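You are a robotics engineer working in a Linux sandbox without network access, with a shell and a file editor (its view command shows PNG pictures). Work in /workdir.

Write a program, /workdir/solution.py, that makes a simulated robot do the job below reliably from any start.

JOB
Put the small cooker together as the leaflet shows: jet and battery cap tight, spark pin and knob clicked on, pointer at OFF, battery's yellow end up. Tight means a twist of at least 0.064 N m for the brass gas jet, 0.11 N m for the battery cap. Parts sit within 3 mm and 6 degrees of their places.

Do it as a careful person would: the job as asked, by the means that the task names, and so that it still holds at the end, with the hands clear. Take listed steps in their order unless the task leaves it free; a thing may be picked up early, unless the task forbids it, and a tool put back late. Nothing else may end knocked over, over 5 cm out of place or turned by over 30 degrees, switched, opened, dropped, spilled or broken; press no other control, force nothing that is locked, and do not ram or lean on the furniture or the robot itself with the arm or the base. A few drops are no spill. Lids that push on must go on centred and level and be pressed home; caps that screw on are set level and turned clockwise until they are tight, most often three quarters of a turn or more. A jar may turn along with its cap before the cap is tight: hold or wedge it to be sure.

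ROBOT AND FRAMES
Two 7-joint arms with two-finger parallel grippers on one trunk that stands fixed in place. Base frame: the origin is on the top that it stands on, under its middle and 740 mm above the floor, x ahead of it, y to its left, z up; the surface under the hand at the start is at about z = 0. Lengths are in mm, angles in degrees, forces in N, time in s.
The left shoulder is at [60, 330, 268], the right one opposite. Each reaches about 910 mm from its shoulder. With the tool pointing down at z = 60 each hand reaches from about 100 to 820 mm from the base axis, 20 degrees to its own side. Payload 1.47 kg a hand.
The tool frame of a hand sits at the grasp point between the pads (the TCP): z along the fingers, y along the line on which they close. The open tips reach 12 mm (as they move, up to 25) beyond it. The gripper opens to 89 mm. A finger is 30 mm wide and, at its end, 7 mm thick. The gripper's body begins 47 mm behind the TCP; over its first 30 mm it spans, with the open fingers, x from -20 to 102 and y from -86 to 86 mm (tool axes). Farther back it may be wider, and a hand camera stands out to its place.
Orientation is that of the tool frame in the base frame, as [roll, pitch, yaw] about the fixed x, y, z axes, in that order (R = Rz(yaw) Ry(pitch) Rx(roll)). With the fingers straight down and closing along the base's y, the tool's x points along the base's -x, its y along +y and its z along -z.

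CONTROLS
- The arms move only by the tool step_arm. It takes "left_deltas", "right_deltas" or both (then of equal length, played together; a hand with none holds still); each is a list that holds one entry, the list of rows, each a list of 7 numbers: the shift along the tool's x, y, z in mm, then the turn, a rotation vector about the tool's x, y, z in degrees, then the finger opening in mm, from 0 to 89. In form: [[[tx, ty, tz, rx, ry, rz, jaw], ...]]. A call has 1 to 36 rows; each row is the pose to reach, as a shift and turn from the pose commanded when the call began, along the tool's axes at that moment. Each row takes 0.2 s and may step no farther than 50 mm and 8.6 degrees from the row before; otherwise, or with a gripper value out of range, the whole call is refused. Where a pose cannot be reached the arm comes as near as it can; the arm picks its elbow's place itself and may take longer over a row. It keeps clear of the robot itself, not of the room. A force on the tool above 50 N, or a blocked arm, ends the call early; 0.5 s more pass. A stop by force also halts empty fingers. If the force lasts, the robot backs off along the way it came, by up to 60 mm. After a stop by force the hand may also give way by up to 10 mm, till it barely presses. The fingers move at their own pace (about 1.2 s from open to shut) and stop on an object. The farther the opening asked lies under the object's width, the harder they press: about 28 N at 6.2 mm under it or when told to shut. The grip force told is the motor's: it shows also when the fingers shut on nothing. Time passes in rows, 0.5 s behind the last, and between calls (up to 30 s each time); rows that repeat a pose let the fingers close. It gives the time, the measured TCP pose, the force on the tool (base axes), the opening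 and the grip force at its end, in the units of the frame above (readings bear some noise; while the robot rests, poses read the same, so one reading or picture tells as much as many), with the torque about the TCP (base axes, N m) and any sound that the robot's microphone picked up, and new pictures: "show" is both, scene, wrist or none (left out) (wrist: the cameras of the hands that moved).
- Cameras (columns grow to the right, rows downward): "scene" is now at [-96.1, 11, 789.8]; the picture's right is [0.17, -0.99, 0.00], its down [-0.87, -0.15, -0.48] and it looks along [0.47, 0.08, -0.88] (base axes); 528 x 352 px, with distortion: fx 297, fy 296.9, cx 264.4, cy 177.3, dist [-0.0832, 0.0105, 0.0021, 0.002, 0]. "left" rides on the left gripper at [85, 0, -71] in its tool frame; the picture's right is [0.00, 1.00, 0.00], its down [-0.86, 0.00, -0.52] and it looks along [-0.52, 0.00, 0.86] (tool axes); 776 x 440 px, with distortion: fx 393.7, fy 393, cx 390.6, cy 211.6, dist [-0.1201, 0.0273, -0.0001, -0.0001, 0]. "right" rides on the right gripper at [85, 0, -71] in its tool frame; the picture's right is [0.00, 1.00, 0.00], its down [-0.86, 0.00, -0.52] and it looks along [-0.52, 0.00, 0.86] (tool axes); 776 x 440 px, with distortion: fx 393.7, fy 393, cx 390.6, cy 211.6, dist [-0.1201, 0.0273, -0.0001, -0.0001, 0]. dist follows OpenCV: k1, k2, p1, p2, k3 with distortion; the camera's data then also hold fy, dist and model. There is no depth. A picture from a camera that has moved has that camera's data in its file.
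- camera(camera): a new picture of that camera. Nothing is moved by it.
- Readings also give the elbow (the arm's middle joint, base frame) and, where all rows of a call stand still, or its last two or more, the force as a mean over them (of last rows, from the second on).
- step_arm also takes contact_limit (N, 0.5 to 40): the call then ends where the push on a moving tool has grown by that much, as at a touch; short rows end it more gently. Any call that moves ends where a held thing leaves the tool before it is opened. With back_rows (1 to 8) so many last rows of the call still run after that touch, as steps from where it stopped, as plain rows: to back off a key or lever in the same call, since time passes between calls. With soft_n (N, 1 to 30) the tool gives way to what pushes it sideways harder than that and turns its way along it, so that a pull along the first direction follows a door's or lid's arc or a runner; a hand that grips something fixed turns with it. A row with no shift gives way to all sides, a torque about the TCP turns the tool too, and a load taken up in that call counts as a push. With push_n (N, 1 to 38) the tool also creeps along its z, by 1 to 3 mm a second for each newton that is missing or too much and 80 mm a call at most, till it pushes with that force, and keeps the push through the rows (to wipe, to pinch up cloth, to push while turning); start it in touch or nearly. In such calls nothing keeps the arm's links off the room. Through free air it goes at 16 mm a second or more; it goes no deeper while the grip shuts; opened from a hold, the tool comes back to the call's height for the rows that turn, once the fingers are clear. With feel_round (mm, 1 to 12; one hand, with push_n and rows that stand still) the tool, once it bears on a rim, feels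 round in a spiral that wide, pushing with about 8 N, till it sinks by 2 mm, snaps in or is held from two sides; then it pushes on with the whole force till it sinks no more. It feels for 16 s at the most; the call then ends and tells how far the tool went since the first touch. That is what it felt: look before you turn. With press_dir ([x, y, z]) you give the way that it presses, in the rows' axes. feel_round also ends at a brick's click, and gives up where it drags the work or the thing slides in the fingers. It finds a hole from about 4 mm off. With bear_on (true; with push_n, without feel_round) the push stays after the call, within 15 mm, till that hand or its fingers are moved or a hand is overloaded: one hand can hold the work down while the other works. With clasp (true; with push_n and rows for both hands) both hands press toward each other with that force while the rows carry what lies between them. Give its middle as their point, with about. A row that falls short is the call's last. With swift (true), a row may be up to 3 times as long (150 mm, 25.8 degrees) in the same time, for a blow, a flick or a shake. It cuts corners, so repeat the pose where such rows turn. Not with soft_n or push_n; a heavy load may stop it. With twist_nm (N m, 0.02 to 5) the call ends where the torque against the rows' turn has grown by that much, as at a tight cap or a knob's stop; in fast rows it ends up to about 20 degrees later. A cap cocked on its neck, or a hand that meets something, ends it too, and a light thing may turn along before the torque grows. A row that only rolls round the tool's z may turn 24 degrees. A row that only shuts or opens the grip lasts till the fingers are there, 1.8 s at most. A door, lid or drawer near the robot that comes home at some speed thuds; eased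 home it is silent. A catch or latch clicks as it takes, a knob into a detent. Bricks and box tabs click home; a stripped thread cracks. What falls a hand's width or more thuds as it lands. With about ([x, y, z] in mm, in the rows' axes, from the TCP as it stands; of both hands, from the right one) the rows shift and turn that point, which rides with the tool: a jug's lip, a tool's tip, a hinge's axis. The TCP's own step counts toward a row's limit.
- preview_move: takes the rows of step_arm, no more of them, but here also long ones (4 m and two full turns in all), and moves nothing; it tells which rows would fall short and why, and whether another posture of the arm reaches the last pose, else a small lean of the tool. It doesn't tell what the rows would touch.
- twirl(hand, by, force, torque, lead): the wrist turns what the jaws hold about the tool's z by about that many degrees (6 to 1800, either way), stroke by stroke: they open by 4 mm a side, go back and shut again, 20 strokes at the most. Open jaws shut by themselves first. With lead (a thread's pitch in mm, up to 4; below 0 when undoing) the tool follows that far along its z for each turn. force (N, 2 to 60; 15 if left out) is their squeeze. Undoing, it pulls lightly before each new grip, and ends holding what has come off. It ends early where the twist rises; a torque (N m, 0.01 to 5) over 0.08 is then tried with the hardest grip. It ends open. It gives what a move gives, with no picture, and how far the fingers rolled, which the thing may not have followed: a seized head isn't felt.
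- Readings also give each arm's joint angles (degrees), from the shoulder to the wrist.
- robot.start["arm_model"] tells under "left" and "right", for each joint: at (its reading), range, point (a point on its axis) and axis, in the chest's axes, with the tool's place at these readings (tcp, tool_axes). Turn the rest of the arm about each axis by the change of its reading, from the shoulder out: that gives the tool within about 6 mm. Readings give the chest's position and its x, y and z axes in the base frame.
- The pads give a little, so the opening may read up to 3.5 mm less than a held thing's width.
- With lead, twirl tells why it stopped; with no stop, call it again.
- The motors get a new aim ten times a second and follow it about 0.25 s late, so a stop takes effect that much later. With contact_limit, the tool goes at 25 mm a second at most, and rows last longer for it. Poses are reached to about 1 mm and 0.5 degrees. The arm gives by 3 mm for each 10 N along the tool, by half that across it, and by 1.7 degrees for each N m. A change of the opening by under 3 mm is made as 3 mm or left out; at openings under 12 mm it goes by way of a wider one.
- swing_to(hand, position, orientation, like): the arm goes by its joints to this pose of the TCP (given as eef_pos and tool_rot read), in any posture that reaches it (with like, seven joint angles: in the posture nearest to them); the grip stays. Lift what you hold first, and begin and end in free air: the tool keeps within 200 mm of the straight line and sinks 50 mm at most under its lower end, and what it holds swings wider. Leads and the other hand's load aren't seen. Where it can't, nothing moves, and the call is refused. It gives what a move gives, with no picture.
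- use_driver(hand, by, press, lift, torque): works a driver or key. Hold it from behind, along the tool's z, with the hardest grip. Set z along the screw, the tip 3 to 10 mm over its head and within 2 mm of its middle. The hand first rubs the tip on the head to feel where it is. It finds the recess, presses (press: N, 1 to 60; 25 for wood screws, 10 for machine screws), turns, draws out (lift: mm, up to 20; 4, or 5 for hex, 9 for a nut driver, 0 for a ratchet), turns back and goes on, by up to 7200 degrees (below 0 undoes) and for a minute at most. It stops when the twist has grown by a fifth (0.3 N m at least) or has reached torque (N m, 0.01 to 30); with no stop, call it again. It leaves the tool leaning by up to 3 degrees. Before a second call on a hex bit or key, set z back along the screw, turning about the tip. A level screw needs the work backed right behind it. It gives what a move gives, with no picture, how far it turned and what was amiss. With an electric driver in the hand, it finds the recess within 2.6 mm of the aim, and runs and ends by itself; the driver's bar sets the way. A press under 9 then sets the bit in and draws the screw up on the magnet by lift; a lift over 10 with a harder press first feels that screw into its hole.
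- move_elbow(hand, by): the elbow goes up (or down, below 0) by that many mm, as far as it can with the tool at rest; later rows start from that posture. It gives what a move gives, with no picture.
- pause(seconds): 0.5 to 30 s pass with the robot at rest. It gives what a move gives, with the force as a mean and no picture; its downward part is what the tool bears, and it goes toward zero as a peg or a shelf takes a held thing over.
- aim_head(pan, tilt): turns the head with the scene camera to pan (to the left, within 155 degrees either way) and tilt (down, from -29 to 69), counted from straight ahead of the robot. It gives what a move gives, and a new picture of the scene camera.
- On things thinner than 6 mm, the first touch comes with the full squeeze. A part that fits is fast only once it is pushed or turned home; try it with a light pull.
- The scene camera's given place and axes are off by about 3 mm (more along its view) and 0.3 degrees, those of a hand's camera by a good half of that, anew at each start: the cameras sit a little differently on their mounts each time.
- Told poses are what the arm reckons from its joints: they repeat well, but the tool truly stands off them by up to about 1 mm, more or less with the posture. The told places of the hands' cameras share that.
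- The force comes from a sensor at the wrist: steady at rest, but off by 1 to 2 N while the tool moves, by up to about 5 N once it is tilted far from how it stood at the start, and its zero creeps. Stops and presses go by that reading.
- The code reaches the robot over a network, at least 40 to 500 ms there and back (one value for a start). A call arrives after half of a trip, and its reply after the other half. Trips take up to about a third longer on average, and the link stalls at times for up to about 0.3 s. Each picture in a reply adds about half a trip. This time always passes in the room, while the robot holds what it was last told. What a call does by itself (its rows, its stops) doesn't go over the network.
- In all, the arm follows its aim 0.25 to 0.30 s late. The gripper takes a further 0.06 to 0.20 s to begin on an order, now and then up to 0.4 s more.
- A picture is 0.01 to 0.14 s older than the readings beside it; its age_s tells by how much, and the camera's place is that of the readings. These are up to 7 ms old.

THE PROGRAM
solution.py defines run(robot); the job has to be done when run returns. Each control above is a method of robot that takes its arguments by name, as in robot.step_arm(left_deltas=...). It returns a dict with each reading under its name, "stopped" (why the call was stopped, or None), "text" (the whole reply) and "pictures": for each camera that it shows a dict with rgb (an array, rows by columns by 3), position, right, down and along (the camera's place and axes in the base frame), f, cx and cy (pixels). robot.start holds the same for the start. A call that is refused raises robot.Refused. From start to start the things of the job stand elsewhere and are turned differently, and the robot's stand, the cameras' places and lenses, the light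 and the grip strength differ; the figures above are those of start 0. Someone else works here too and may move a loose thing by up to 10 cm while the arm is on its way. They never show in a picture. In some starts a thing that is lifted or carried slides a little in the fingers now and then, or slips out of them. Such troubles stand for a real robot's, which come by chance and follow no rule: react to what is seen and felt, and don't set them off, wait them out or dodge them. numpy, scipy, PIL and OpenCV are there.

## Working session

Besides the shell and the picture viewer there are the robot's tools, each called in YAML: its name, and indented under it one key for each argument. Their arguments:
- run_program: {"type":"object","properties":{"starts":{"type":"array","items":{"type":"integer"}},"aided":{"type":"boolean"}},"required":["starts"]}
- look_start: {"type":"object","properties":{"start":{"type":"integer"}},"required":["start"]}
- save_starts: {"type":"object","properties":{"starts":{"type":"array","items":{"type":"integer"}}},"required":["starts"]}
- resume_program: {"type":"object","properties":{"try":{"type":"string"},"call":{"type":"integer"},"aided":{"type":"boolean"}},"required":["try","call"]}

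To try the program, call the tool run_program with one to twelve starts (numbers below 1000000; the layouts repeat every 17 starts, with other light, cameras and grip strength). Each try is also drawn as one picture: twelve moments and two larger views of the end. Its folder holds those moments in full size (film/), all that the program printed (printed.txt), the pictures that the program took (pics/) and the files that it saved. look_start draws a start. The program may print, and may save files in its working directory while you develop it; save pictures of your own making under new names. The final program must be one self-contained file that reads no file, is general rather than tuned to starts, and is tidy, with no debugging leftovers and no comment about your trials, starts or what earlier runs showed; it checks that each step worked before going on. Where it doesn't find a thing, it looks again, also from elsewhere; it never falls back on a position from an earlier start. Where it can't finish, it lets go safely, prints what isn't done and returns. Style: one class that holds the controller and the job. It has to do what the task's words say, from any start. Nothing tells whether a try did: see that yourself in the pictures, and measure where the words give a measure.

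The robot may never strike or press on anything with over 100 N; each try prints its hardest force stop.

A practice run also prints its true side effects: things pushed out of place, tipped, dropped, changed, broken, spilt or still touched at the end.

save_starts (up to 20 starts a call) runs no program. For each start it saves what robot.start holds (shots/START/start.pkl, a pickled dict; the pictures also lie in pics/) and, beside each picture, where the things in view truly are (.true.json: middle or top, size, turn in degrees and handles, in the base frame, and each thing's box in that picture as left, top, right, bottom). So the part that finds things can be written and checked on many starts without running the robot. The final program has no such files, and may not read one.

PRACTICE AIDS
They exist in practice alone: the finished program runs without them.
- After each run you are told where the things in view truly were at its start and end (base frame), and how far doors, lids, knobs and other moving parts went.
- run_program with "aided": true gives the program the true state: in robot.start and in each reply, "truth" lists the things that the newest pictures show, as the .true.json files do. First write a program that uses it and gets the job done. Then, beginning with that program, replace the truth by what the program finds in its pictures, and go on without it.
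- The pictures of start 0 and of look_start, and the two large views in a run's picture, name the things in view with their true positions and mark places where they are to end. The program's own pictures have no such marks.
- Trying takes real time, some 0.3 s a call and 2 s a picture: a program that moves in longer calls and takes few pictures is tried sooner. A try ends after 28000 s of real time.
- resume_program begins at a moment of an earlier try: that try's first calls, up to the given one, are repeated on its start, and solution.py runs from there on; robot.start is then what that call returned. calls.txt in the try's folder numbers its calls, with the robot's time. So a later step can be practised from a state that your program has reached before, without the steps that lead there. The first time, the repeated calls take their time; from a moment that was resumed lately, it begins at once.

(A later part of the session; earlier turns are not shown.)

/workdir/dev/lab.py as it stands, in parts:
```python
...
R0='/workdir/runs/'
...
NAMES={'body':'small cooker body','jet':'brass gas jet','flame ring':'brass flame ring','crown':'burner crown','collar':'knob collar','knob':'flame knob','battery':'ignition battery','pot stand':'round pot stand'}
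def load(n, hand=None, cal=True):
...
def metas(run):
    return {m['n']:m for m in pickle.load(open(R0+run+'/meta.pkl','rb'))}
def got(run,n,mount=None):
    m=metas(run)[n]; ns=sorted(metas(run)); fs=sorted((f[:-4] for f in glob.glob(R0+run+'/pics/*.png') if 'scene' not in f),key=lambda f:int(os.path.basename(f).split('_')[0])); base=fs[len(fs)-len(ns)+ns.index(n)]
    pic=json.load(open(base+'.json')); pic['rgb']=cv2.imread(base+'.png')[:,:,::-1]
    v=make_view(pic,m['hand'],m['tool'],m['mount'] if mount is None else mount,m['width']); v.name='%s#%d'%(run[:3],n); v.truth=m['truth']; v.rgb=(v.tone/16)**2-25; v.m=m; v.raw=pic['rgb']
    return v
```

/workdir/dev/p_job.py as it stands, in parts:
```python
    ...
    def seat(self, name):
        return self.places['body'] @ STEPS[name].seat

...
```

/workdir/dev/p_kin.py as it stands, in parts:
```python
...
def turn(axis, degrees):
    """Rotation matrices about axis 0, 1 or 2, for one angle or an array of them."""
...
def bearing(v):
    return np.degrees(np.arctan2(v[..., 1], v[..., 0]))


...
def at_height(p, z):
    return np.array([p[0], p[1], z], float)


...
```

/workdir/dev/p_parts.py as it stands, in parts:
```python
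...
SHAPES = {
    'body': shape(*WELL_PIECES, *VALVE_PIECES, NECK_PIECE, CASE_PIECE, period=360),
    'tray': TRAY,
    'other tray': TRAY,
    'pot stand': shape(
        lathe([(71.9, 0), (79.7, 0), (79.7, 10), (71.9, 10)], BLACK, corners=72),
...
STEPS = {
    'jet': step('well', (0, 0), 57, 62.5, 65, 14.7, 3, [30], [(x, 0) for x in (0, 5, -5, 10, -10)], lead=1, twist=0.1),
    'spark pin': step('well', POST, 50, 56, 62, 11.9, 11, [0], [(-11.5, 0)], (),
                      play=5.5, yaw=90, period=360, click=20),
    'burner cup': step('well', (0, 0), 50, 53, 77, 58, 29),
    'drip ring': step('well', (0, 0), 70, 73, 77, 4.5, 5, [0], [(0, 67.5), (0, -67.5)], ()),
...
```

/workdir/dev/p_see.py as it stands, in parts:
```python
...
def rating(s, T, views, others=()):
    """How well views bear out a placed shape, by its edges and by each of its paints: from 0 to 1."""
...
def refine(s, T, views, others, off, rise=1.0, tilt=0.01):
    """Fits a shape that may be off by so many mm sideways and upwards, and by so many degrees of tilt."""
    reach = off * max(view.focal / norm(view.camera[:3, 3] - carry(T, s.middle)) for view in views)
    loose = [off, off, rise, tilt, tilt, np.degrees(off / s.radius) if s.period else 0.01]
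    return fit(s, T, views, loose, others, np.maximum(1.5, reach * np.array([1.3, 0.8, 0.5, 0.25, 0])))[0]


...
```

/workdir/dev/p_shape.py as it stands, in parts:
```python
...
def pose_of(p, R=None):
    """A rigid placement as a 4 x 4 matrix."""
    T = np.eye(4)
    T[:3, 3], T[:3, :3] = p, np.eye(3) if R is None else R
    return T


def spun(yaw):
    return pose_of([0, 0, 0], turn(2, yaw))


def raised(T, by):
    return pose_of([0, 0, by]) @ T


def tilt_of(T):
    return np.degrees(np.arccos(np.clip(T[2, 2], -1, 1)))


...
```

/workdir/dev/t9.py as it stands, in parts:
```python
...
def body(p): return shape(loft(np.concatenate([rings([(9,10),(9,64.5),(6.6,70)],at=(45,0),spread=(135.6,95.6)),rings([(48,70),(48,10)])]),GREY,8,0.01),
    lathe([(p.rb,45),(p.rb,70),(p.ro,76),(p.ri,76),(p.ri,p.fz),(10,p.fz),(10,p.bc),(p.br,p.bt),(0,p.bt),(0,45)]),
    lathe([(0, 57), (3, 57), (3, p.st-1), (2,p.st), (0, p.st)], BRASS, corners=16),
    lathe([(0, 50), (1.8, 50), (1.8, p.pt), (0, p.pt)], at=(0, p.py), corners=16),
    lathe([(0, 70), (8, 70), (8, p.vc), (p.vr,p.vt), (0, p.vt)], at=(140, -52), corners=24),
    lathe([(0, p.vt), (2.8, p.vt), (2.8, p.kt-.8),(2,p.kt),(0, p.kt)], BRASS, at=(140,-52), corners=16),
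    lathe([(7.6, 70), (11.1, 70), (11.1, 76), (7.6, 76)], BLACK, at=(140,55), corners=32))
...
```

```bash
cd /workdir/dev; cat p_see.py; cat lab.py
```

```text
# ---------------------------------------------------------------- pictures

def make_view(picture, hand, tool, mount, width):
    """A hand camera's picture without lens distortion, with its edge directions and kinds of paint."""
    f = picture['f']
    lens = np.array([[f, 0, picture['cx']], [0, picture.get('fy', f), picture['cy']], [0, 0, 1]])
    ideal = np.array([[f, 0, CANVAS[0] / 2], [0, f, CANVAS[1] / 2], [0, 0, 1]])
    bend = np.array(picture.get('dist', np.zeros(5)))
    source = cv2.initUndistortRectifyMap(lens, bend, None, ideal, CANVAS, cv2.CV_32FC2)[0]
    rgb = cv2.remap(picture['rgb'].astype(np.float32), source, None, cv2.INTER_CUBIC, borderMode=cv2.BORDER_REPLICATE)
    rgb = np.maximum(rgb, 0)
    inside = np.all((source > 3) & (source < np.array(picture['rgb'].shape[1::-1]) - 4), axis=-1)
    tone = cv2.GaussianBlur(np.sqrt(rgb + 25) * 16, (0, 0), 0.8)
    gx, gy = (cv2.Sobel(tone, cv2.CV_32F, *order, scale=0.125) for order in ((1, 0), (0, 1)))
    xx, xy, yy = ((a * b).sum(-1) for a, b in ((gx, gx), (gx, gy), (gy, gy)))
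    faint = max(9.0, 6 * np.median((xx + yy)[inside]))
    edges = np.stack([xx - yy, 2 * xy], -1) * (inside / (xx + yy + faint))[..., None]
    view = SimpleNamespace(hand=hand, tool=tool, camera=tool @ mount, covers=[(jaws(width), tool)], focal=f,
                           tone=tone, edges=edges.astype(np.float32), inside=inside)
    covered = np.zeros(inside.shape, np.uint8)
    for quad in project(view, carry(tool, view.covers[0][0].quads))[0]:
        cv2.fillConvexPoly(covered, quad.astype(np.int32), 1)
    view.free = inside & (cv2.dilate(covered, np.ones((13, 13), np.uint8)) == 0)
    view.paints = paints_of(cv2.GaussianBlur(rgb, (0, 0), 0.7), inside, inside & (covered > 0))
    return view


def told_camera(picture):
    axes = Rotation.from_matrix(np.array([picture[key] for key in ('right', 'down', 'along')]).T)
    return pose_of(picture['position'], axes.as_matrix())


def paints_of(rgb, inside, fingers):
    """The kind of paint at each pixel; the colour cast comes from pale areas, the black level from the fingers."""
    light = rgb.mean(-1) + 1
    pale = inside & (light >= np.median(light[inside])) & (np.ptp(rgb, axis=-1) < 0.3 * light)
    if pale.any():
        rgb = rgb / np.median(rgb[pale] / light[pale, None], axis=0)
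    red, yellow = np.moveaxis(-np.diff(rgb, axis=-1), -1, 0) / (3 * light + 30)
    dark = light < 2.2 * np.median(light[fingers])
    kinds = [yellow < -0.07, yellow > np.maximum(0.09, red), red > 0.1, dark]
    return np.select(kinds, [BLUE, BRASS, RED, BLACK], GREY).astype(np.uint8)


def project(view, points):
    """Pixels of points, and the points in the camera's frame."""
    c = (points - view.camera[:3, 3]) @ view.camera[:3, :3]
    return c[..., :2] * (view.focal / np.maximum(c[..., 2:], 1)) + np.array(CANVAS) / 2, c


def sample(image, pixels):
    """Picture values at a table of pixels."""
    return cv2.remap(image, pixels.astype(np.float32), None, cv2.INTER_LINEAR)


def lookup(image, pixels):
    """Picture values at the nearest pixels."""
    x, y = np.moveaxis(np.clip(pixels + 0.5, 0, np.array(CANVAS) - 1).astype(int), -1, 0)
    return image[y, x]


def hidden(eye, points, things):
    """Which points the placed shapes hide from an eye."""
    covered = np.zeros(len(points), bool)
    for s, T in things:
        rays, middle = (points - eye) @ T[:3, :3], (carry(T, s.middle) - eye) @ T[:3, :3]
        near = np.flatnonzero(~covered & (norm(np.cross(unit(rays), middle)) < s.radius))
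        if len(near):
            corners = s.quads - s.middle + middle
            depth = np.sum(corners[:, 0] * s.normals, axis=1)
            corners, rays = corners[depth < 0], rays[near].astype(np.float32)
            fence = np.cross(corners, np.roll(corners, -1, 1))
            fence *= np.sign(np.sum(fence.sum(1) * corners[:, 0], axis=1))[:, None, None]
            behind = rays @ s.normals[depth < 0].T.astype(np.float32) < depth[depth < 0] - 0.35
            for k in range(4):
                behind &= rays @ fence[:, k].T.astype(np.float32) >= 0
            covered[near] = behind.any(axis=1)
    return covered


def outline(view, s, T, others=(), most=500):
    """The edges of a placed shape that show in a view: points, directions across them, pixel lengths and trust."""
    eye = view.camera[:3, 3]
    facing = np.einsum('nkj,nj->nk', s.sides, (eye - T[:3, 3]) @ T[:3, :3] - s.points) > 0
    index = np.flatnonzero((facing[:, 0] != facing[:, 1]) | s.crease & facing[:, 0])
    stride = max(1, len(index) / most)
    index = index[np.arange(0, len(index) - 0.5, stride).astype(int)]
    index = index[~hidden(eye, carry(T, s.points[index]), [(s, T), *others])]
    points = carry(T, s.points[index])
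    along = project(view, points + 0.1 * s.tangents[index] @ T[:3, :3].T)[0] - project(view, points)[0]
    across = along[:, ::-1] * [1, -1] / (norm(along)[:, None] + 1e-9)
    return points, across, norm(along) * 10 * s.lengths[index] * stride, s.trust[index]


def doubled(across):
    """Directions as vectors of twice their angle, so that opposite ones agree."""
    return np.stack([across[..., 0] ** 2 - across[..., 1] ** 2, 2 * across[..., 0] * across[..., 1]], -1)


def nearest_edges(view, pixels, across, reach):
    """Offsets from pixels to the edges that the picture shows beside them, and how sure each is."""
    steps = np.arange(-reach - 1, reach + 1.1, 0.5)
    line = pixels[:, None] + steps[:, None] * across[:, None]
    slope = norm(sample(view.tone, line + 0.5 * across[:, None]) - sample(view.tone, line - 0.5 * across[:, None]))
    clear = np.maximum(0, np.sum(sample(view.edges, line) * doubled(across)[:, None], axis=-1))[:, 1:-1]
    before, here, after = slope[:, :-2], slope[:, 1:-1], slope[:, 2:]
    worth = ((here >= before) & (here > after)) * clear * np.sqrt(here) * np.exp(-(steps[1:-1] / reach) ** 2 * 1.5)
    best = np.arange(len(pixels)), worth.argmax(axis=1)
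    shift = 0.25 * (after - before)[best] / np.maximum((2 * here - before - after)[best], 1e-6)
    return steps[1:-1][best[1]] + np.clip(shift, -0.25, 0.25), clear[best] * (worth[best] > 0)


def matches(view, s, T, others, reach):
    """The outline's points in a view, each with its direction, length, offset to an edge and sureness."""
    points, across, length, trust = outline(view, s, T, [*view.covers, *others])
    pixels = project(view, points)[0]
    keep = lookup(view.inside, pixels)
    found = nearest_edges(view, pixels[keep], across[keep], reach) if keep.any() else (length[keep], length[keep])
    return points[keep], across[keep], (length * trust)[keep], *found


def nudge(shift):
    """The placement for a small shift and rotation vector."""
    return pose_of(shift[:3], Rotation.from_rotvec(shift[3:]).as_matrix())


def fit(s, T, views, loose, others=(), reaches=(6, 4, 2.5, 1.5, 1.5), frame=np.eye(3), mount=(1e-3, 1e-3)):
    """Draws a placed shape onto the edges of views; loose and mount are the expected errors in mm and degrees.

    Gives the placement and the correction of the cameras' mount that goes with it."""
    spread = np.r_[loose[:3], np.radians(loose[3:]), [mount[0]] * 3, [np.radians(mount[1])] * 3,
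                   [0.25] * 3 * len(views)]
    x = np.zeros(len(spread))

    def placed():
        return pose_of(T[:3, 3], frame) @ nudge(x[:6]) @ pose_of(np.zeros(3), frame.T @ T[:3, :3])

    for reach in reaches:
        rows, offsets, weights, P = [], [], [], placed()
        for k, view in enumerate(views):
            view = SimpleNamespace(**vars(view))
            view.camera = pose_of(-x[12 + 3 * k:15 + 3 * k]) @ view.camera @ nudge(x[6:12])
            points, across, length, offset, sure = matches(view, s, P, others, reach)
            c = project(view, points)[1]
            near = np.c_[across, -np.sum(across * c[:, :2], axis=1) / c[:, 2]] * view.focal / c[:, 2:]
            far = near @ view.camera[:3, :3].T
            row = np.zeros((len(c), len(x)))
            row[:, :12] = np.c_[far @ frame, np.cross(points - P[:3, 3], far) @ frame, -near, np.cross(near, c)]
            row[:, 12 + 3 * k:15 + 3 * k] = far
            rows.append(row)
            offsets.append(offset)
            weights.append(sure ** 2 * np.minimum(length, 8) / 12)
        rows, offsets, weights, step = np.vstack(rows), np.concatenate(offsets), np.concatenate(weights), 0 * x
        for scale in np.array([1.0, 0.6, 0.4, 0.3, 0.3]) * reach:
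            w = weights / (scale ** 2 + (offsets - rows @ step) ** 2)
            step = np.linalg.solve(rows.T * w @ rows + np.diag(spread ** -2), rows.T @ (w * offsets) - x / spread ** 2)
        x += step
    return placed(), nudge(x[6:12])


def agreement(s, T, views, others=()):
    """The share of a placed shape's outline that lies on edges, and how many pixels of it show."""
    good = shown = 0
    for view in views:
        _, _, length, offset, sure = matches(view, s, T, others, 2)
        good, shown = good + length @ (sure * (np.abs(offset) < 1.5)), shown + length.sum()
    return good / (shown + 10), shown


def skin(view, s, T, others=(), most=150):
    """Points spread over the faces of a placed shape that show in a view, and their paints."""
    eye, count = view.camera[:3, 3], np.arange(most) + 0.5
    facing = np.sum(unit((eye - T[:3, 3]) @ T[:3, :3] - s.quads[:, 0]) * s.normals, axis=1)
    share = np.cumsum(s.areas * np.maximum(0, facing - 0.15))
    index = np.searchsorted(share, count / most * share[-1])
    u, v = 0.2 + 0.6 * (count * [[0.755], [0.570]] % 1)
    points = carry(T, np.einsum('kn,nkj->nj', [(1 - u) * (1 - v), u * (1 - v), u * v, (1 - u) * v], s.quads[index]))
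    keep = (s.paints[index] != MIRROR) & ~hidden(eye, points, [(s, T), *others])
    return points[keep], s.paints[index][keep]


def rating(s, T, views, others=()):
    """How well views bear out a placed shape, by its edges and by each of its paints: from 0 to 1."""
    right, count = np.zeros(5), np.zeros(5)
    for view in views:
        points, paints = skin(view, s, T, [*view.covers, *others])
        pixels = project(view, points)[0]
        free = lookup(view.free, pixels)
        right += np.bincount(paints, free & (lookup(view.paints, pixels) == paints), 5)
        count += np.bincount(paints, free, 5)
    weight = np.minimum(count / 5, 1)
    painted = (weight @ (right / np.maximum(count, 1)) + 0.01) / (weight.sum() + 0.01)
    return agreement(s, T, views, others)[0] * np.sqrt(painted)


def glance(view, image, points, shifts):
    """Picture values at points, for each of many shifts of them."""
    c, moved = project(view, points)[1].astype(np.float32), (shifts @ view.camera[:3, :3]).astype(np.float32)
    x, y, z = (moved[:, k, None] + c[:, k] for k in range(3))
    z = np.maximum(z, 1) / np.float32(view.focal)
    return cv2.remap(image, x / z + CANVAS[0] // 2, y / z + CANVAS[1] // 2, cv2.INTER_NEAREST)


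def scan(s, views, spots, placings, step):
    """Rough scores of a shape, for each placing shifted to each spot of a grid with that step."""
    on_edge, length_seen, painted, skin_seen = np.zeros((4, len(placings), len(spots)))
    tiles = np.round(spots / max(110, 2 * s.radius) * [1, 1, 4]) @ [1, 100, 10000]
    for view in views:
        pixels, c = project(view, spots)
        seen = np.all(np.abs(pixels / CANVAS - 0.5) < 0.55, axis=1) & (c[:, 2] > 40)
        if not seen.any():
            continue
        blur = 0.4 * step * view.focal / np.median(c[seen, 2])
        edges = np.dstack([cv2.GaussianBlur(view.edges * view.free[..., None], (0, 0), blur), view.free])
        paints = (view.paints + 1) * view.free
        for tile in np.unique(tiles[seen]):
            index = np.flatnonzero(seen & (tiles == tile))
            middle = spots[index].mean(0)
            for k, placing in enumerate(placings):
                T = pose_of(middle) @ placing
                points, across, length, _ = outline(view, s, T, most=70)
                found = glance(view, edges, points, spots[index] - middle)
                on_edge[k, index] += np.tensordot(found[..., :2], doubled(across) * length[:, None])
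                length_seen[k, index] += found[..., 2] @ length
                points, wanted = skin(view, s, T, most=24)
                if len(points):
                    found = glance(view, paints, points, spots[index] - middle)
                    painted[k, index] += np.sum(found == wanted + 1, axis=1)
                    skin_seen[k, index] += np.sum(found > 0, axis=1)
    return on_edge / (length_seen + 0.2 * length_seen.max() + 1) * (0.2 + painted / (skin_seen + 1))


def grid(low, high, step):
    """Points that cover a rectangle of the table."""
    x, y = np.meshgrid(*(np.arange(a, b + step / 2, step) for a, b in zip(low[:2], high[:2])))
    return np.stack([x, y, 0 * x], -1).reshape(-1, 3).astype(float)


NEARBY = grid((-7.5, -7.5), (7.5, 7.5), 1.5)


def peaks(scores, spots, count, apart):
    """The best placing and spot of a scan, then the next best ones that lie apart."""
    best = scores.max(0)
    for _ in range(count):
        k = best.argmax()
        if best[k] <= 0:
            return
        yield scores[:, k].argmax(), spots[k]
        best = np.where(norm(spots - spots[k]) < apart, 0, best)


def search(s, views, spots, step, others=(), count=3):
    """Likely placements of a standing shape among the spots of a grid, each with its rating, the best first."""
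    rough, found = [spun(yaw) for yaw in s.core.yaws], []
    for k, spot in peaks(scan(s.core, views, spots, rough, step), spots, count, 4 * step):
        closer = [rough[k] @ spun(yaw) for yaw in (np.arange(-3, 4) * 15 * step / s.radius if s.core.period else [0])]
        around = spot + grid((-step, -step), (step, step), step / 3)
        for k, spot in peaks(scan(s.core, views, around, closer, step / 3), around, 1, step):
            T = pose_of(spot) @ closer[k]
            if s.core is not s:
                T = T @ spun(s.yaws[scan(s, views, spot[None], [spun(yaw) for yaw in s.yaws], s.step).argmax()])
            T = refine(s, T, views, others, step / 2 if s.core is s else s.step)
            found.append(level_or_leaning(s, T, views, others))
    return sorted(found, key=lambda f: -f[0])


def level_or_leaning(s, T, views, others):
    """A level placement with its rating, or one that leans on a thing beside it if that suits clearly better."""
    rate = rating(s, T, views, others)
    gaps = [norm((carry(P, each.points) - T[:3, 3])[:, :2]).min() for each, P in others]
    if 15 < s.radius < 100 and rate > 0.15 and min(gaps, default=np.inf) < s.radius:
        leaning = refine(s, T, views, others, 3, rise=4, tilt=8)
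        better = rating(s, leaning, views, others)
        if tilt_of(leaning) > 1.5 and better > rate + 0.06:
            return better, leaning
    return rate, T


def refine(s, T, views, others, off, rise=1.0, tilt=0.01):
    """Fits a shape that may be off by so many mm sideways and upwards, and by so many degrees of tilt."""
    reach = off * max(view.focal / norm(view.camera[:3, 3] - carry(T, s.middle)) for view in views)
    loose = [off, off, rise, tilt, tilt, np.degrees(off / s.radius) if s.period else 0.01]
    return fit(s, T, views, loose, others, np.maximum(1.5, reach * np.array([1.3, 0.8, 0.5, 0.25, 0])))[0]


def in_fingers(s, held, view):
    """The placement of a shape that was gripped so in the tool frame, unless a view shows clearly that it has slid."""
    tool, view = view.tool, SimpleNamespace(**vars(view) | {'inside': view.free})
    pivot = pose_of([held[0, 3], 0, 15])
    placings = [pose_of([0, 0, 0], tool[:3, :3]) @ pivot @ pose_of([0, 0, 0], turn(1, lean)) @ inv(pivot) @ held
                for lean in range(-18, 19, 3)]
    spots = carry(tool, grid((-1, -3), (1, 12), 1)[:, [0, 2, 1]])
    kept = fit(s, tool @ held, [view], [0.4, 0.2, 0.05, 0.01, 0.01, 0.01], frame=tool[:3, :3], reaches=(2.5, 1.5))[0]
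    slid = [kept] + [pose_of(spot) @ placings[k] for k, spot in peaks(scan(s, [view], spots, placings, 1), spots, 3, 3)]
    loose = [0.4, 0.2, 0.8, 0.5, 1.5, 0.5]
    guesses = [kept] + [fit(s, T, [view], loose, frame=tool[:3, :3], reaches=(5, 3, 2, 1.5))[0] for T in slid]
    share, shown = np.array([agreement(s, T, [view]) for T in guesses]).T
    aside = np.array([abs((inv(tool) @ T @ inv(held) @ pivot - pivot)[0, 3]) for T in guesses])
    scores = share * np.minimum(1, shown / shown[0]) - 0.04 * aside
    return guesses[np.argmax(scores + 0.15 * (np.arange(len(guesses)) == 0))]


def wipe(views, s, T, left=0.0):
    """Takes the edges of a placed shape out of views but for a share, so that nothing else is found on them."""
    for view in views:
        spared = np.ones(view.inside.shape, np.float32)
        pixels, c = project(view, outline(view, s, T, most=1500)[0])
        for (x, y), depth in zip(np.clip(pixels, -99, 9999).astype(int), c[:, 2]):
            cv2.circle(spared, (x, y), int(2 + 2.2 * view.focal / max(depth, 100)), left, -1)
        view.edges = view.edges * spared[..., None]


def table_end(views, ys):
    """The first of these y at which a long edge runs along the table, or at which the views end."""
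    line = np.stack(np.broadcast_arrays(np.arange(60.0, 460, 5), ys[:, None], 0), -1)
    good = seen = 0
    for view in views:
        pixels = project(view, line)[0]
        across = unit(project(view, line + [1, 0, 0])[0] - pixels)[..., ::-1] * [1, -1]
        free = lookup(view.free, pixels)
        good = good + np.sum(sample(view.edges, pixels) * doubled(across) * free[..., None], axis=(1, 2))
        seen = seen + free.sum(1)
    return ys[np.argmax(np.r_[((good > 0.3 * seen) | (seen < 20))[:-1], True])]


import pickle, glob, sys, os, time
D='/workdir/dev/'
for f in ('p_head.py','p_kin.py','p_shape.py','p_parts.py','p_see.py'): exec(open(D+f).read())
np.set_printoptions(precision=2, suppress=True, linewidth=170)
R0='/workdir/runs/'
NOM=pose_of([85,0,-71],np.array([[0,1,0],[-0.856,0,-0.517],[-0.517,0,0.856]]).T); NOM[:3,:3]=Rotation.from_matrix(NOM[:3,:3]).as_matrix()
MOUNTS=pickle.load(open(D+'mounts.pkl','rb')) if os.path.exists(D+'mounts.pkl') else {}
NAMES={'body':'small cooker body','jet':'brass gas jet','flame ring':'brass flame ring','crown':'burner crown','collar':'knob collar','knob':'flame knob','battery':'ignition battery','pot stand':'round pot stand'}
def load(n, hand=None, cal=True):
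    n=n if n.startswith('/') else R0+n
    d=pickle.load(open(n+'.pkl','rb')); p,R=d['pose']; start=int(n.split('_start')[1].split('/')[0])
    if hand is None:
        b=os.path.basename(n)
        if start==0: hand='right' if (np.array(d['pic']['position'])-p-R@[85,0,-71])[2]<0 else 'left'
        else: hand='left' if any(k in b for k in ('left','sv_0','sv_3','burner','flamering','stand')) else 'right'
    v=make_view(d['pic'],hand,pose_of(p,R),MOUNTS.get((start,hand),NOM) if cal else NOM,d.get('width') or 89)
    v.name=os.path.basename(n); v.truth={t['name']:t for t in d.get('truth') or []}; v.pic=d['pic']; v.rgb=(v.tone/16)**2-25
    return v
def truth(views,name):
    for v in views[::-1]:
        t=v.truth.get(NAMES.get(name,name))
        if t:
            R=turn(2,t['yaw']+90*(name=='knob')); p=at_height(t['centre'],t['foot_top_z'][0])
            return pose_of(p+(R@[-57.5,0,0] if name=='body' else 0),R)
def crop(v, things, size=420, pad=12, draw=True, others=None, whole=False):
    s,T=things[0]; px=project(v,carry(T,s.points))[0]; px=np.clip(px,0,CANVAS)
    c=(px.min(0)+px.max(0))/2; half=(px.max(0)-px.min(0)).max()/2+pad; k=size/(2*half)
    M=np.array([[k,0,size/2-k*c[0]],[0,k,size/2-k*c[1]]]); sz=(size,size)
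    if whole: M=np.eye(3)[:2]*size/900; sz=(size,size*510//900)
    im=cv2.warpAffine(v.rgb[:,:,::-1],M,sz,flags=cv2.INTER_CUBIC); im=(np.clip(im/255,0,1)**0.75*255).astype(np.uint8).copy()
    if draw:
        for s,T in things:
            px=project(v,outline(v,s,T,[t for t in things if t[0] is not s]+(v.covers if others is None else others),2000)[0])[0]
            for q in px@M[:,:2].T+M[:,2]:
                if np.abs(q).max()<5000: cv2.circle(im,tuple(int(x) for x in np.round(q*8)),7,(255,0,255),-1,cv2.LINE_AA,3)
    cv2.putText(im,v.name,(4,14),0,0.5,(0,0,255),1)
    return im
def sheet(ims,cols,out='/tmp/a.png'):
    ims=list(ims)
    while len(ims)%cols: ims.append(ims[0]*0)
    cv2.imwrite(out,np.vstack([np.hstack(ims[i:i+cols]) for i in range(0,len(ims),cols)]))
def six(T): return np.r_[T[:3,3],Rotation.from_matrix(T[:3,:3]).as_rotvec(degrees=True)]
inv=np.linalg.inv
from scipy.spatial import cKDTree
def dimfit(build,P,groups,loose,mount=(1e-3,1e-3),reaches=(3,2,1.5,1.5,1.5),sd=2,others=lambda g:(),hold=0):
    """groups: list of dict(views,T)"""
    P=dict(P); P0=dict(P); keys=list(P); nk=len(keys); NS=lambda P:build(SimpleNamespace(**P))
    for g in groups: g.setdefault('T0',g['T']); g.setdefault('cams',[v.camera.copy() for v in g['views']]); g['x']=np.zeros(12+3*len(g['views']))
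    sd0=sd
    for it,reach in enumerate(reaches):
        sd=1e-4 if it<hold else sd0
        s=NS(P); ds=[]
        for k in keys:
            s2=NS({**P,k:P[k]+1e-3})
            if len(s2.points)!=len(s.points): s2=NS({**P,k:P[k]-1e-3}); sg=-1
            else: sg=1
            ds.append(sg*(s2.points-s.points)*1e3 if len(s2.points)==len(s.points) else np.clip(sg*(s2.points[cKDTree(s2.points).query(s.points)[1]]-s.points)*1e3,-1,1))
        ds=np.array(ds); tree=cKDTree(s.points); blocks=[]
        for g in groups:
            x=g['x']; T=g['T']=pose_of(g['T0'][:3,3])@nudge(x[:6])@pose_of(np.zeros(3),g['T0'][:3,:3]); R=[];O=[];W=[]
            for k,view in enumerate(g['views']):
                view.camera=pose_of(-x[12+3*k:15+3*k])@g['cams'][k]@nudge(x[6:12])
                pts,ac,ln,off,sure=matches(view,s,T,others(g),reach); c=project(view,pts)[1]
                near=np.c_[ac,-np.sum(ac*c[:,:2],1)/c[:,2]]*view.focal/c[:,2:]; far=near@view.camera[:3,:3].T
                row=np.zeros((len(c),nk+len(x))); i=tree.query(carry(inv(T),pts))[1]
                row[:,:nk]=np.einsum('knj,nj->nk',ds[:,i],far@T[:3,:3]); row[:,nk:nk+12]=np.c_[far,np.cross(pts-T[:3,3],far),-near,np.cross(near,c)]; row[:,nk+12+3*k:nk+15+3*k]=far
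                R.append(row);O.append(off);W.append(sure**2*np.minimum(ln,8)/12)
            lo=g.get('loose',loose); sp=np.r_[lo[:3],np.radians(lo[3:]),[mount[0]]*3,[np.radians(mount[1])]*3,[0.25]*3*len(g['views'])]
            blocks.append([np.vstack(R),np.concatenate(O),np.concatenate(W),sp,x,np.zeros(nk+len(x))])
        for scale in np.array([1,.6,.4,.3,.3])*reach:
            H=np.eye(nk)/sd**2; b=-np.array([P[k]-P0[k] for k in keys])/sd**2; keep=[]
            for R,O,W,sp,x,step in blocks:
                w=W/(scale**2+(O-R@step)**2); A=R.T*w@R; c=R.T@(w*O); D=np.linalg.inv(A[nk:,nk:]+np.diag(sp**-2)); e=c[nk:]-x/sp**2
                H+=A[:nk,:nk]-A[:nk,nk:]@D@A[nk:,:nk]; b+=c[:nk]-A[:nk,nk:]@D@e; keep.append((D,e,A[nk:,:nk]))
            dp=np.linalg.solve(H,b)
            for B,(D,e,A) in zip(blocks,keep): B[5]=np.r_[dp,D@(e-A@dp)]
        for k,d in zip(keys,dp): P[k]+=d
        for B in blocks: B[4]+=B[5][nk:]
    print(' '.join('%s=%.2f(%.2f)'%(k,P[k],e) for k,e in zip(keys,np.sqrt(np.diag(inv(H))))))
    return P,NS(P)
def blank(c,r,z0,z1):
    s=shape(lathe([(0,z0),(r,z0),(r,z1),(0,z1)],at=c)); s.crease[:]=False; s.sides[:]=0; s.quads=s.quads[:1]*0; s.normals=s.normals[:1]; return s
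FULL={'jet':'brassgasjet','spark pin':'sparkpin','drip ring':'dripring','collar':'knobcollar','knob':'flameknob','battery':'ignitionbattery','battery cap':'batterycap','burner cup':'burnercup','flame ring':'brassflamering','crown':'burnercrown','pot stand':'roundpotstand'}
import json
def metas(run):
    return {m['n']:m for m in pickle.load(open(R0+run+'/meta.pkl','rb'))}
def got(run,n,mount=None):
    m=metas(run)[n]; ns=sorted(metas(run)); fs=sorted((f[:-4] for f in glob.glob(R0+run+'/pics/*.png') if 'scene' not in f),key=lambda f:int(os.path.basename(f).split('_')[0])); base=fs[len(fs)-len(ns)+ns.index(n)]
    pic=json.load(open(base+'.json')); pic['rgb']=cv2.imread(base+'.png')[:,:,::-1]
    v=make_view(pic,m['hand'],m['tool'],m['mount'] if mount is None else mount,m['width']); v.name='%s#%d'%(run[:3],n); v.truth=m['truth']; v.rgb=(v.tone/16)**2-25; v.m=m; v.raw=pic['rgb']
    return v
```

```bash
cd /workdir/runs; grep "home pot stand\|home flame\|home crown" */log.txt | grep -v "truetilt 0" | grep truetilt | cut -c1-170; cd ../dev; cat > t56.py <<'E'
from lab import *
for run in ['038_start108','046_start129','046_start133','046_start139','046_start148']:
    ms=metas(run); out=[]
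    for n,m in ms.items():
        t=m['truth'].get('drip ring')
        if t and t['centre'][2]>60 and t['centre'][2]<90:
            k=(m['cur'],t['centre'][2],t['tilt'],t['foot_top_z'])
            if not out or out[-1][1:][1:]!=k[1:]: out.append((n,)+k)
    print(run,out[:10])
E
python3 t56.py; grep -h "home drip ring" ../runs/*/log.txt | grep "truetilt 0" | awk '{print $5}' | sort | uniq -c | tr '\n' ' '
```

```text
034_start11/log.txt:  home flame ring True 0.52 [0.3 0.3 0.  0.  0.  0. ] err [-0.  -1.3  1. ] yaw-0.0 truetilt 7
046_start133/log.txt:  home pot stand True 0.30 [ 0.3  0.3  0.   0.  -0.  -0.1] err [0.6 3.3 1.9] yaw0.1 truetilt 5
046_start148/log.txt:  home pot stand False 0.19 [ 0.  0.  0. -0. -0.  0.] err [-0.2 -3.8  1.1] yaw0.9 truetilt 6
046_start148/log.txt:  home pot stand False 0.18 [ 0.  0.  0. -0. -0.  0.] err [-0.2 -3.8  1.1] yaw0.9 truetilt 6
047_start210/log.txt:  home crown False 0.06 [ 0.  0.  0.  0. -0.  0.] err [  5.6 -10.6  35. ] yaw0.0 truetilt 27
047_start218/log.txt:  home crown False 0.17 [ 0. -0. -0. -0. -0. -0.] err [-1.2 -0.3 21. ] yaw0.0 truetilt 1
038_start108 [(228, 'drip ring', 78.0, 2, [69.0, 87.0])]
046_start129 [(318, 'drip ring', 80.0, 3, [69.0, 91.0])]
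046_start133 [(391, 'drip ring', 80.0, 3, [69.0, 90.0]), (422, 'drip ring', 76.0, 0, [70.0, 82.0])]
046_start139 [(389, 'drip ring', 79.0, 2, [69.0, 88.0]), (420, 'flame ring', 79.0, 2, [69.0, 89.0])]
046_start148 [(350, 'drip ring', 78.0, 2, [69.0, 88.0]), (744, 'pot stand', 76.0, 0, [70.0, 82.0])]
      1 0.57       1 0.58       2 0.59       1 0.61       2 0.62       1 0.63       3 0.64       2 0.65       5 0.66       3 0.67       3 0.68       3 0.69       6 0.70       3 0.71       4 0.72       6 0.73       5 0.74       2 0.75       5 0.76       4 0.77       4 0.78       1 0.79       1 0.80 
```

```bash
cd /workdir/dev; cat > t57.py <<'E'
from lab import *
import re
from multiprocessing import Pool
def cases():
    for f in sorted(glob.glob(R0+'0[345]*/log.txt')):
        run=f.split('/')[-2]
        if int(run[:3])<33 or not os.path.exists(R0+run+'/meta.pkl'): continue
        last=[]
        for l in open(f):
            m=re.match(r'   #(\d+) look',l)
            if m: last.append(int(m.group(1)))
            m=re.match(r'  home (.*?) (True|False) (\S+).*truetilt (\d+)',l)
            if m: yield run,last[-1],m.group(1),m.group(2),float(m.group(3)),int(m.group(4))
def one(c):
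    run,n,name,ok,r,tt=c
    try: v=got(run,n)
    except Exception as e: return None
    m=v.m; body=m['places']['body']; s=SHAPES[name]; seat=body@STEPS[name].seat
    others=[(SHAPES['body'],body)]+[(SHAPES[k],body@T) for k,T in m['done'].items()]
    fits=[refine(s,seat@spun(y),[v],others,2,0.7) for y in (s.yaws if name=='jet' else [0])]
    rate,T=max(((rating(s,T,[v],others),T) for T in fits),key=lambda f:f[0])
    L=refine(s,T,[v],others,3,rise=3,tilt=6); out=[(rating(s,L,[v],others),L)]
    lean=min(6,np.degrees(3/s.radius))
    for yaw in range(0,360,60):
        P=raised(T,np.radians(lean)*s.radius*.8); P=pose_of(P[:3,3],turn(2,yaw)@turn(0,lean)@turn(2,-yaw)@P[:3,:3])
        L=refine(s,P,[v],others,1.5,rise=1.5,tilt=lean/1.5); out.append((rating(s,L,[v],others),L))
    b=max(out,key=lambda f:f[0]); t=m['truth'][NAMES.get(name,name)]
    return (run,n,name,tt,t['centre'][2],rate,T[2,3]-seat[2,3],out[0][0],tilt_of(out[0][1]),out[0][1][2,3]-seat[2,3],b[0],tilt_of(b[1]),b[1][2,3]-seat[2,3])
if __name__=='__main__':
    cs=list(cases()); print(len(cs))
    with Pool(8) as p: res=[r for r in p.map(one,cs) if r]
    pickle.dump(res,open('/tmp/t57.pkl','wb'))
E
nproc; time OMP_NUM_THREADS=1 OPENBLAS_NUM_THREADS=1 timeout 570 python3 t57.py
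```

```text
2
805
real	2m27.305s
user	4m33.721s
sys	0m14.122s
```

```bash
cd /workdir/dev; cat > t58.py <<'E'
import pickle, numpy as np
res=pickle.load(open('/tmp/t57.pkl','rb'))
for name in dict.fromkeys(r[2] for r in res):
    R=[r for r in res if r[2]==name]; g=np.array([r[5:] for r in R if r[3]==0])
    print(name,len(g),'rate min %.2f med %.2f'%(g[:,0].min(),np.median(g[:,0])),'dz %.1f..%.1f'%(g[:,1].min(),g[:,1].max()),'| single gain max %.2f'%(g[:,2]-g[:,0]).max(),'| multi gain top',np.round(np.sort(g[:,5]-g[:,0])[-4:],2),'tilt',np.round(g[np.argsort(g[:,5]-g[:,0])[-4:],6],1),'dz',np.round(g[np.argsort(g[:,5]-g[:,0])[-4:],7],1))
    for r in R:
        if r[3]: print('    ',r[:5],np.round(r[5:],2))
E
python3 t58.py
```

```text
jet 85 rate min 0.59 med 0.65 dz -0.2..0.0 | single gain max 0.06 | multi gain top [0.03 0.03 0.04 0.06] tilt [1.4 0.6 2.3 1.9] dz [ 0.2 -1.4  0.2 -0.9]
spark pin 70 rate min 0.51 med 0.63 dz 0.1..0.3 | single gain max 0.03 | multi gain top [0.02 0.02 0.03 0.04] tilt [0.9 0.4 0.5 0.7] dz [2.1 2.1 1.6 2.3]
burner cup 81 rate min 0.30 med 0.81 dz -0.6..0.2 | single gain max 0.52 | multi gain top [0.02 0.03 0.03 0.53] tilt [0.  0.2 0.1 0.3] dz [-0.5 -0.5 -0.5  0.4]
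drip ring 68 rate min 0.59 med 0.71 dz -0.7..0.2 | single gain max 0.04 | multi gain top [0.04 0.04 0.04 0.05] tilt [0.8 0.4 0.8 0.4] dz [-1.1 -0.4 -1.1 -0.4]
     ('038_start108', 228, 'drip ring', 2, 78.0) [0.64 1.67 0.7  2.45 1.18 0.7  2.45 1.18]
     ('046_start129', 324, 'drip ring', 3, 80.0) [0.5  0.88 0.56 1.23 0.61 0.64 3.24 4.18]
     ('046_start133', 398, 'drip ring', 3, 80.0) [0.54 2.37 0.52 2.23 0.68 0.59 1.3  3.43]
     ('046_start139', 395, 'drip ring', 2, 79.0) [0.64 0.9  0.78 2.3  2.52 0.78 2.21 2.62]
     ('046_start148', 357, 'drip ring', 2, 78.0) [0.5  1.2  0.61 2.28 2.13 0.61 2.28 2.13]
flame ring 71 rate min 0.13 med 0.78 dz -0.4..0.3 | single gain max 0.07 | multi gain top [0.05 0.05 0.06 0.07] tilt [0.7 1.2 0.8 0.9] dz [-0.3 -0.3 -0.4 -0.5]
     ('034_start11', 303, 'flame ring', 7, 97.0) [0.52 0.31 0.81 5.92 2.49 0.81 5.95 2.45]
crown 68 rate min 0.20 med 0.78 dz -0.5..0.7 | single gain max 0.06 | multi gain top [0.03 0.05 0.06 0.06] tilt [1.1 2.1 8.5 2.4] dz [ 0.5  0.6 -0.1  0.4]
     ('047_start210', 994, 'crown', 27, 81.0) [ 0.07 -0.04  0.18  1.64 -2.19  0.18  1.64 -2.19]
     ('047_start218', 599, 'crown', 1, 84.0) [0.18 0.17 0.19 0.44 0.32 0.2  5.74 1.26]
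collar 65 rate min 0.81 med 0.88 dz -1.0..-0.1 | single gain max 0.02 | multi gain top [0.03 0.03 0.03 0.03] tilt [0.5 0.4 0.4 0.4] dz [-0.2 -0.2 -0.3 -0.2]
knob 65 rate min 0.44 med 0.65 dz -0.9..0.1 | single gain max 0.04 | multi gain top [0.03 0.03 0.04 0.05] tilt [1.5 1.7 3.  1.4] dz [ 0.5 -0.7 -0.7  0.3]
battery 73 rate min 0.27 med 0.77 dz -0.3..0.1 | single gain max 0.09 | multi gain top [0.04 0.05 0.09 0.4 ] tilt [1.  4.  4.4 5.8] dz [-1.8 -2.4 -2.1  0.6]
battery cap 84 rate min 0.43 med 0.68 dz -0.7..0.2 | single gain max 0.08 | multi gain top [0.08 0.08 0.1  0.1 ] tilt [4.4 5.2 5.2 5.5] dz [2.7 1.7 2.5 2.4]
pot stand 64 rate min 0.38 med 0.70 dz -1.8..0.5 | single gain max 0.31 | multi gain top [0.04 0.04 0.3  0.31] tilt [0.2 0.2 0.2 0.1] dz [-0.2  0.2 -0.4  0.1]
     ('046_start133', 694, 'pot stand', 5, 101.0) [ 0.3  -0.62  0.4   1.19  1.08  0.44  3.36  0.65]
     ('046_start148', 715, 'pot stand', 6, 103.0) [0.21 0.17 0.23 1.04 2.27 0.27 1.76 3.56]
     ('046_start148', 731, 'pot stand', 6, 103.0) [0.21 0.13 0.23 1.32 2.13 0.27 2.36 2.91]
```

```bash
cd /workdir/dev; cat > t59.py <<'E'
from lab import *
from t57 import cases
from multiprocessing import Pool
def one(c):
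    run,n,name,ok,r,tt=c
    try: v=got(run,n)
    except Exception as e: return None
    m=v.m; body=m['places']['body']; s=SHAPES[name]; seat=body@STEPS[name].seat
    others=[(SHAPES['body'],body)]+[(SHAPES[k],body@T) for k,T in m['done'].items()]
    lv=[]
    for off,rise in ((2,0.7),(2,0.2),(3,0.2)):
        T=refine(s,seat,[v],others,off,rise); lv.append((rating(s,T,[v],others),T))
    T=lv[0][1]
    L=refine(s,T,[v],others,3,rise=3,tilt=6); out=[(rating(s,L,[v],others),L)]
    back=refine(s,pose_of(at_height(L[:3,3],seat[2,3]),turn(2,bearing(L[:,0]))),[v],others,1,0.2); lv.append((rating(s,back,[v],others),back))
    lean={'drip ring':2.5,'pot stand':4.5}.get(name,7)
    for yaw in range(0,360,45):
        P=raised(seat,np.radians(lean)*s.radius*.9); P=pose_of(P[:3,3],turn(2,yaw)@turn(0,lean)@turn(2,-yaw)@P[:3,:3])
        L=refine(s,P,[v],others,2,rise=1,tilt=lean/3); out.append((rating(s,L,[v],others),L))
    t=m['truth'][NAMES.get(name,name)]
    return (run,n,name,tt,t['centre'][2],np.array([[r,P[2,3]-seat[2,3]] for r,P in lv]),np.array([[r,tilt_of(P),P[2,3]-seat[2,3]] for r,P in out]))
if __name__=='__main__':
    cs=[c for c in cases() if c[2] in ('drip ring','pot stand','flame ring','crown','collar','burner cup')]; print(len(cs))
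    with Pool(2) as p: res=[r for r in p.map(one,cs) if r]
    pickle.dump(res,open('/tmp/t59.pkl','wb'))
E
time OMP_NUM_THREADS=1 OPENBLAS_NUM_THREADS=1 timeout 570 python3 t59.py
cat > t60.py <<'E'
from lab import *
res=pickle.load(open('/tmp/t59.pkl','rb'))
def feat(r):
    lv,out=r[5],r[6]; s=SHAPES[r[2]]
    up=out[:,2]>1.0
    b=out[np.argmax(out[:,0]*up)]
    return np.r_[lv[:,0],lv[0,1],out[0],b*up.any(),(b[0]*up.any()-lv[1:,0].max())]
for name in dict.fromkeys(r[2] for r in res):
    R=[r for r in res if r[2]==name]; g=[r for r in R if r[3]==0]; g.sort(key=lambda r:-feat(r)[-1])
    print(name)
    for r in g[:4]+[r for r in R if r[3]]: print('   ',r[0],r[1],r[3],r[4],np.round(feat(r),2))
E
python3 t60.py
```

```text
428
burner cup
    034_start17 158 0 71.0 [ 0.84  0.84  0.84  0.84 -0.08  0.84  0.11 -0.03  0.83  1.56  1.19 -0.01]
    038_start107 205 0 71.0 [ 0.3   0.3   0.83  0.82  0.15  0.82  0.48  0.09  0.82  0.57  1.02 -0.01]
    048_start225 251 0 71.0 [ 0.78  0.78  0.78  0.78 -0.07  0.78  0.43 -0.3   0.64  2.6   1.25 -0.14]
    038_start108 206 0 71.0 [ 0.77  0.77  0.77  0.77 -0.14  0.77  0.33 -0.35  0.57  6.05  1.03 -0.2 ]
drip ring
    047_start212 510 0 76.0 [ 0.79  0.79  0.79  0.79 -0.2   0.81  0.17 -0.29  0.7   1.39  1.03 -0.09]
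    038_start109 210 0 76.0 [ 0.68  0.67  0.68  0.68 -0.19  0.68  0.91 -0.63  0.57  2.56  1.14 -0.11]
    038_start118 234 0 76.0 [ 0.68  0.68  0.68  0.68 -0.17  0.67  0.7  -0.47  0.57  3.98  1.6  -0.11]
    046_start133 422 0 76.0 [ 0.74  0.74  0.74  0.74 -0.32  0.76  0.2  -0.56  0.63  3.21  1.51 -0.12]
    038_start108 228 2 78.0 [0.64 0.56 0.55 0.54 1.67 0.7  2.45 1.18 0.72 2.14 2.27 0.16]
    046_start129 324 3 80.0 [0.5  0.49 0.51 0.5  0.88 0.56 1.23 0.61 0.58 1.79 2.11 0.07]
    046_start133 398 3 80.0 [0.54 0.46 0.47 0.49 2.37 0.52 2.23 0.68 0.59 1.28 2.32 0.09]
    046_start139 395 2 79.0 [0.64 0.55 0.66 0.67 0.9  0.78 2.3  2.52 0.78 2.21 2.63 0.11]
    046_start148 357 2 78.0 [0.5  0.53 0.54 0.53 1.2  0.61 2.28 2.13 0.61 2.28 2.13 0.07]
flame ring
    047_start216 603 0 60.0 [ 0.18  0.18  0.17  0.18 -0.06  0.2   4.97  1.26  0.22  7.51  2.91  0.04]
    049_start238 458 0 94.0 [ 0.77  0.75  0.76  0.77  0.18  0.79  0.86 -0.03  0.79  0.89  1.29  0.02]
    047_start210 865 0 60.0 [0.15 0.15 0.15 0.15 0.05 0.15 2.76 1.34 0.17 8.1  3.12 0.02]
    038_start107 251 0 94.0 [ 0.74  0.74  0.74  0.74  0.16  0.8   1.17 -0.32  0.76  0.69  1.03  0.02]
    034_start11 303 7 97.0 [0.52 0.52 0.57 0.5  0.31 0.81 5.92 2.49 0.81 6.07 2.75 0.24]
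crown
    038_start104 243 0 105.0 [0.52 0.53 0.52 0.52 0.04 0.56 2.13 0.33 0.58 2.87 1.13 0.05]
    047_start216 803 0 84.0 [0.2  0.2  0.19 0.19 0.09 0.22 5.14 2.91 0.23 7.29 2.43 0.03]
    046_start143 352 0 105.0 [ 0.56  0.55  0.56  0.57 -0.24  0.56  2.41 -0.86  0.6   3.06  1.06  0.03]
    040_start152 239 0 105.0 [0.61 0.62 0.62 0.61 0.35 0.62 0.99 0.33 0.63 1.3  1.13 0.01]
    047_start210 994 27 81.0 [ 0.07  0.07  0.15  0.1  -0.04  0.18  1.64 -2.19  0.08  7.48  1.99 -0.06]
    047_start218 599 1 84.0 [0.18 0.18 0.18 0.18 0.17 0.19 0.44 0.32 0.2  7.01 2.24 0.02]
collar
    040_start143 250 0 75.0 [ 0.86  0.87  0.86  0.87 -0.11  0.86  0.23 -0.04  0.87  1.73  1.1   0.  ]
    047_start206 1134 0 75.0 [ 0.88  0.88  0.88  0.88 -0.14  0.88  0.06 -0.16  0.86  1.24  1.03 -0.02]
    052_start3421 386 0 75.0 [ 0.89  0.87  0.87  0.87 -0.37  0.87  0.52 -0.3   0.8   3.68  1.52 -0.07]
    034_start10 476 0 75.0 [ 0.89  0.89  0.88  0.89 -0.42  0.88  0.15 -0.67  0.79  2.43  1.06 -0.1 ]
pot stand
    050_start265 420 0 95.0 [ 0.65  0.65  0.66  0.66  0.03  0.69  0.21  0.14  0.5   1.88  3.74 -0.15]
    050_start257 392 0 95.0 [ 0.61  0.61  0.6   0.59  0.18  0.6   0.4   0.42  0.43  2.61  3.23 -0.18]
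    040_start143 354 0 95.0 [ 0.55  0.55  0.55  0.55 -0.27  0.56  0.08 -0.34  0.37  1.86  2.97 -0.18]
    046_start143 1024 0 95.0 [ 0.38  0.3   0.69  0.69 -1.78  0.69  0.11  0.11  0.51  2.01  1.07 -0.18]
    046_start133 694 5 101.0 [ 0.3   0.32  0.3   0.35 -0.62  0.4   1.19  1.08  0.74  4.44  6.43  0.39]
    046_start148 715 6 103.0 [0.21 0.21 0.21 0.23 0.17 0.23 1.04 2.27 0.48 5.72 7.45 0.25]
    046_start148 731 6 103.0 [0.21 0.21 0.22 0.24 0.13 0.23 1.32 2.13 0.49 5.76 7.5  0.25]
real	1m47.184s
user	3m21.774s
sys	0m7.884s
```

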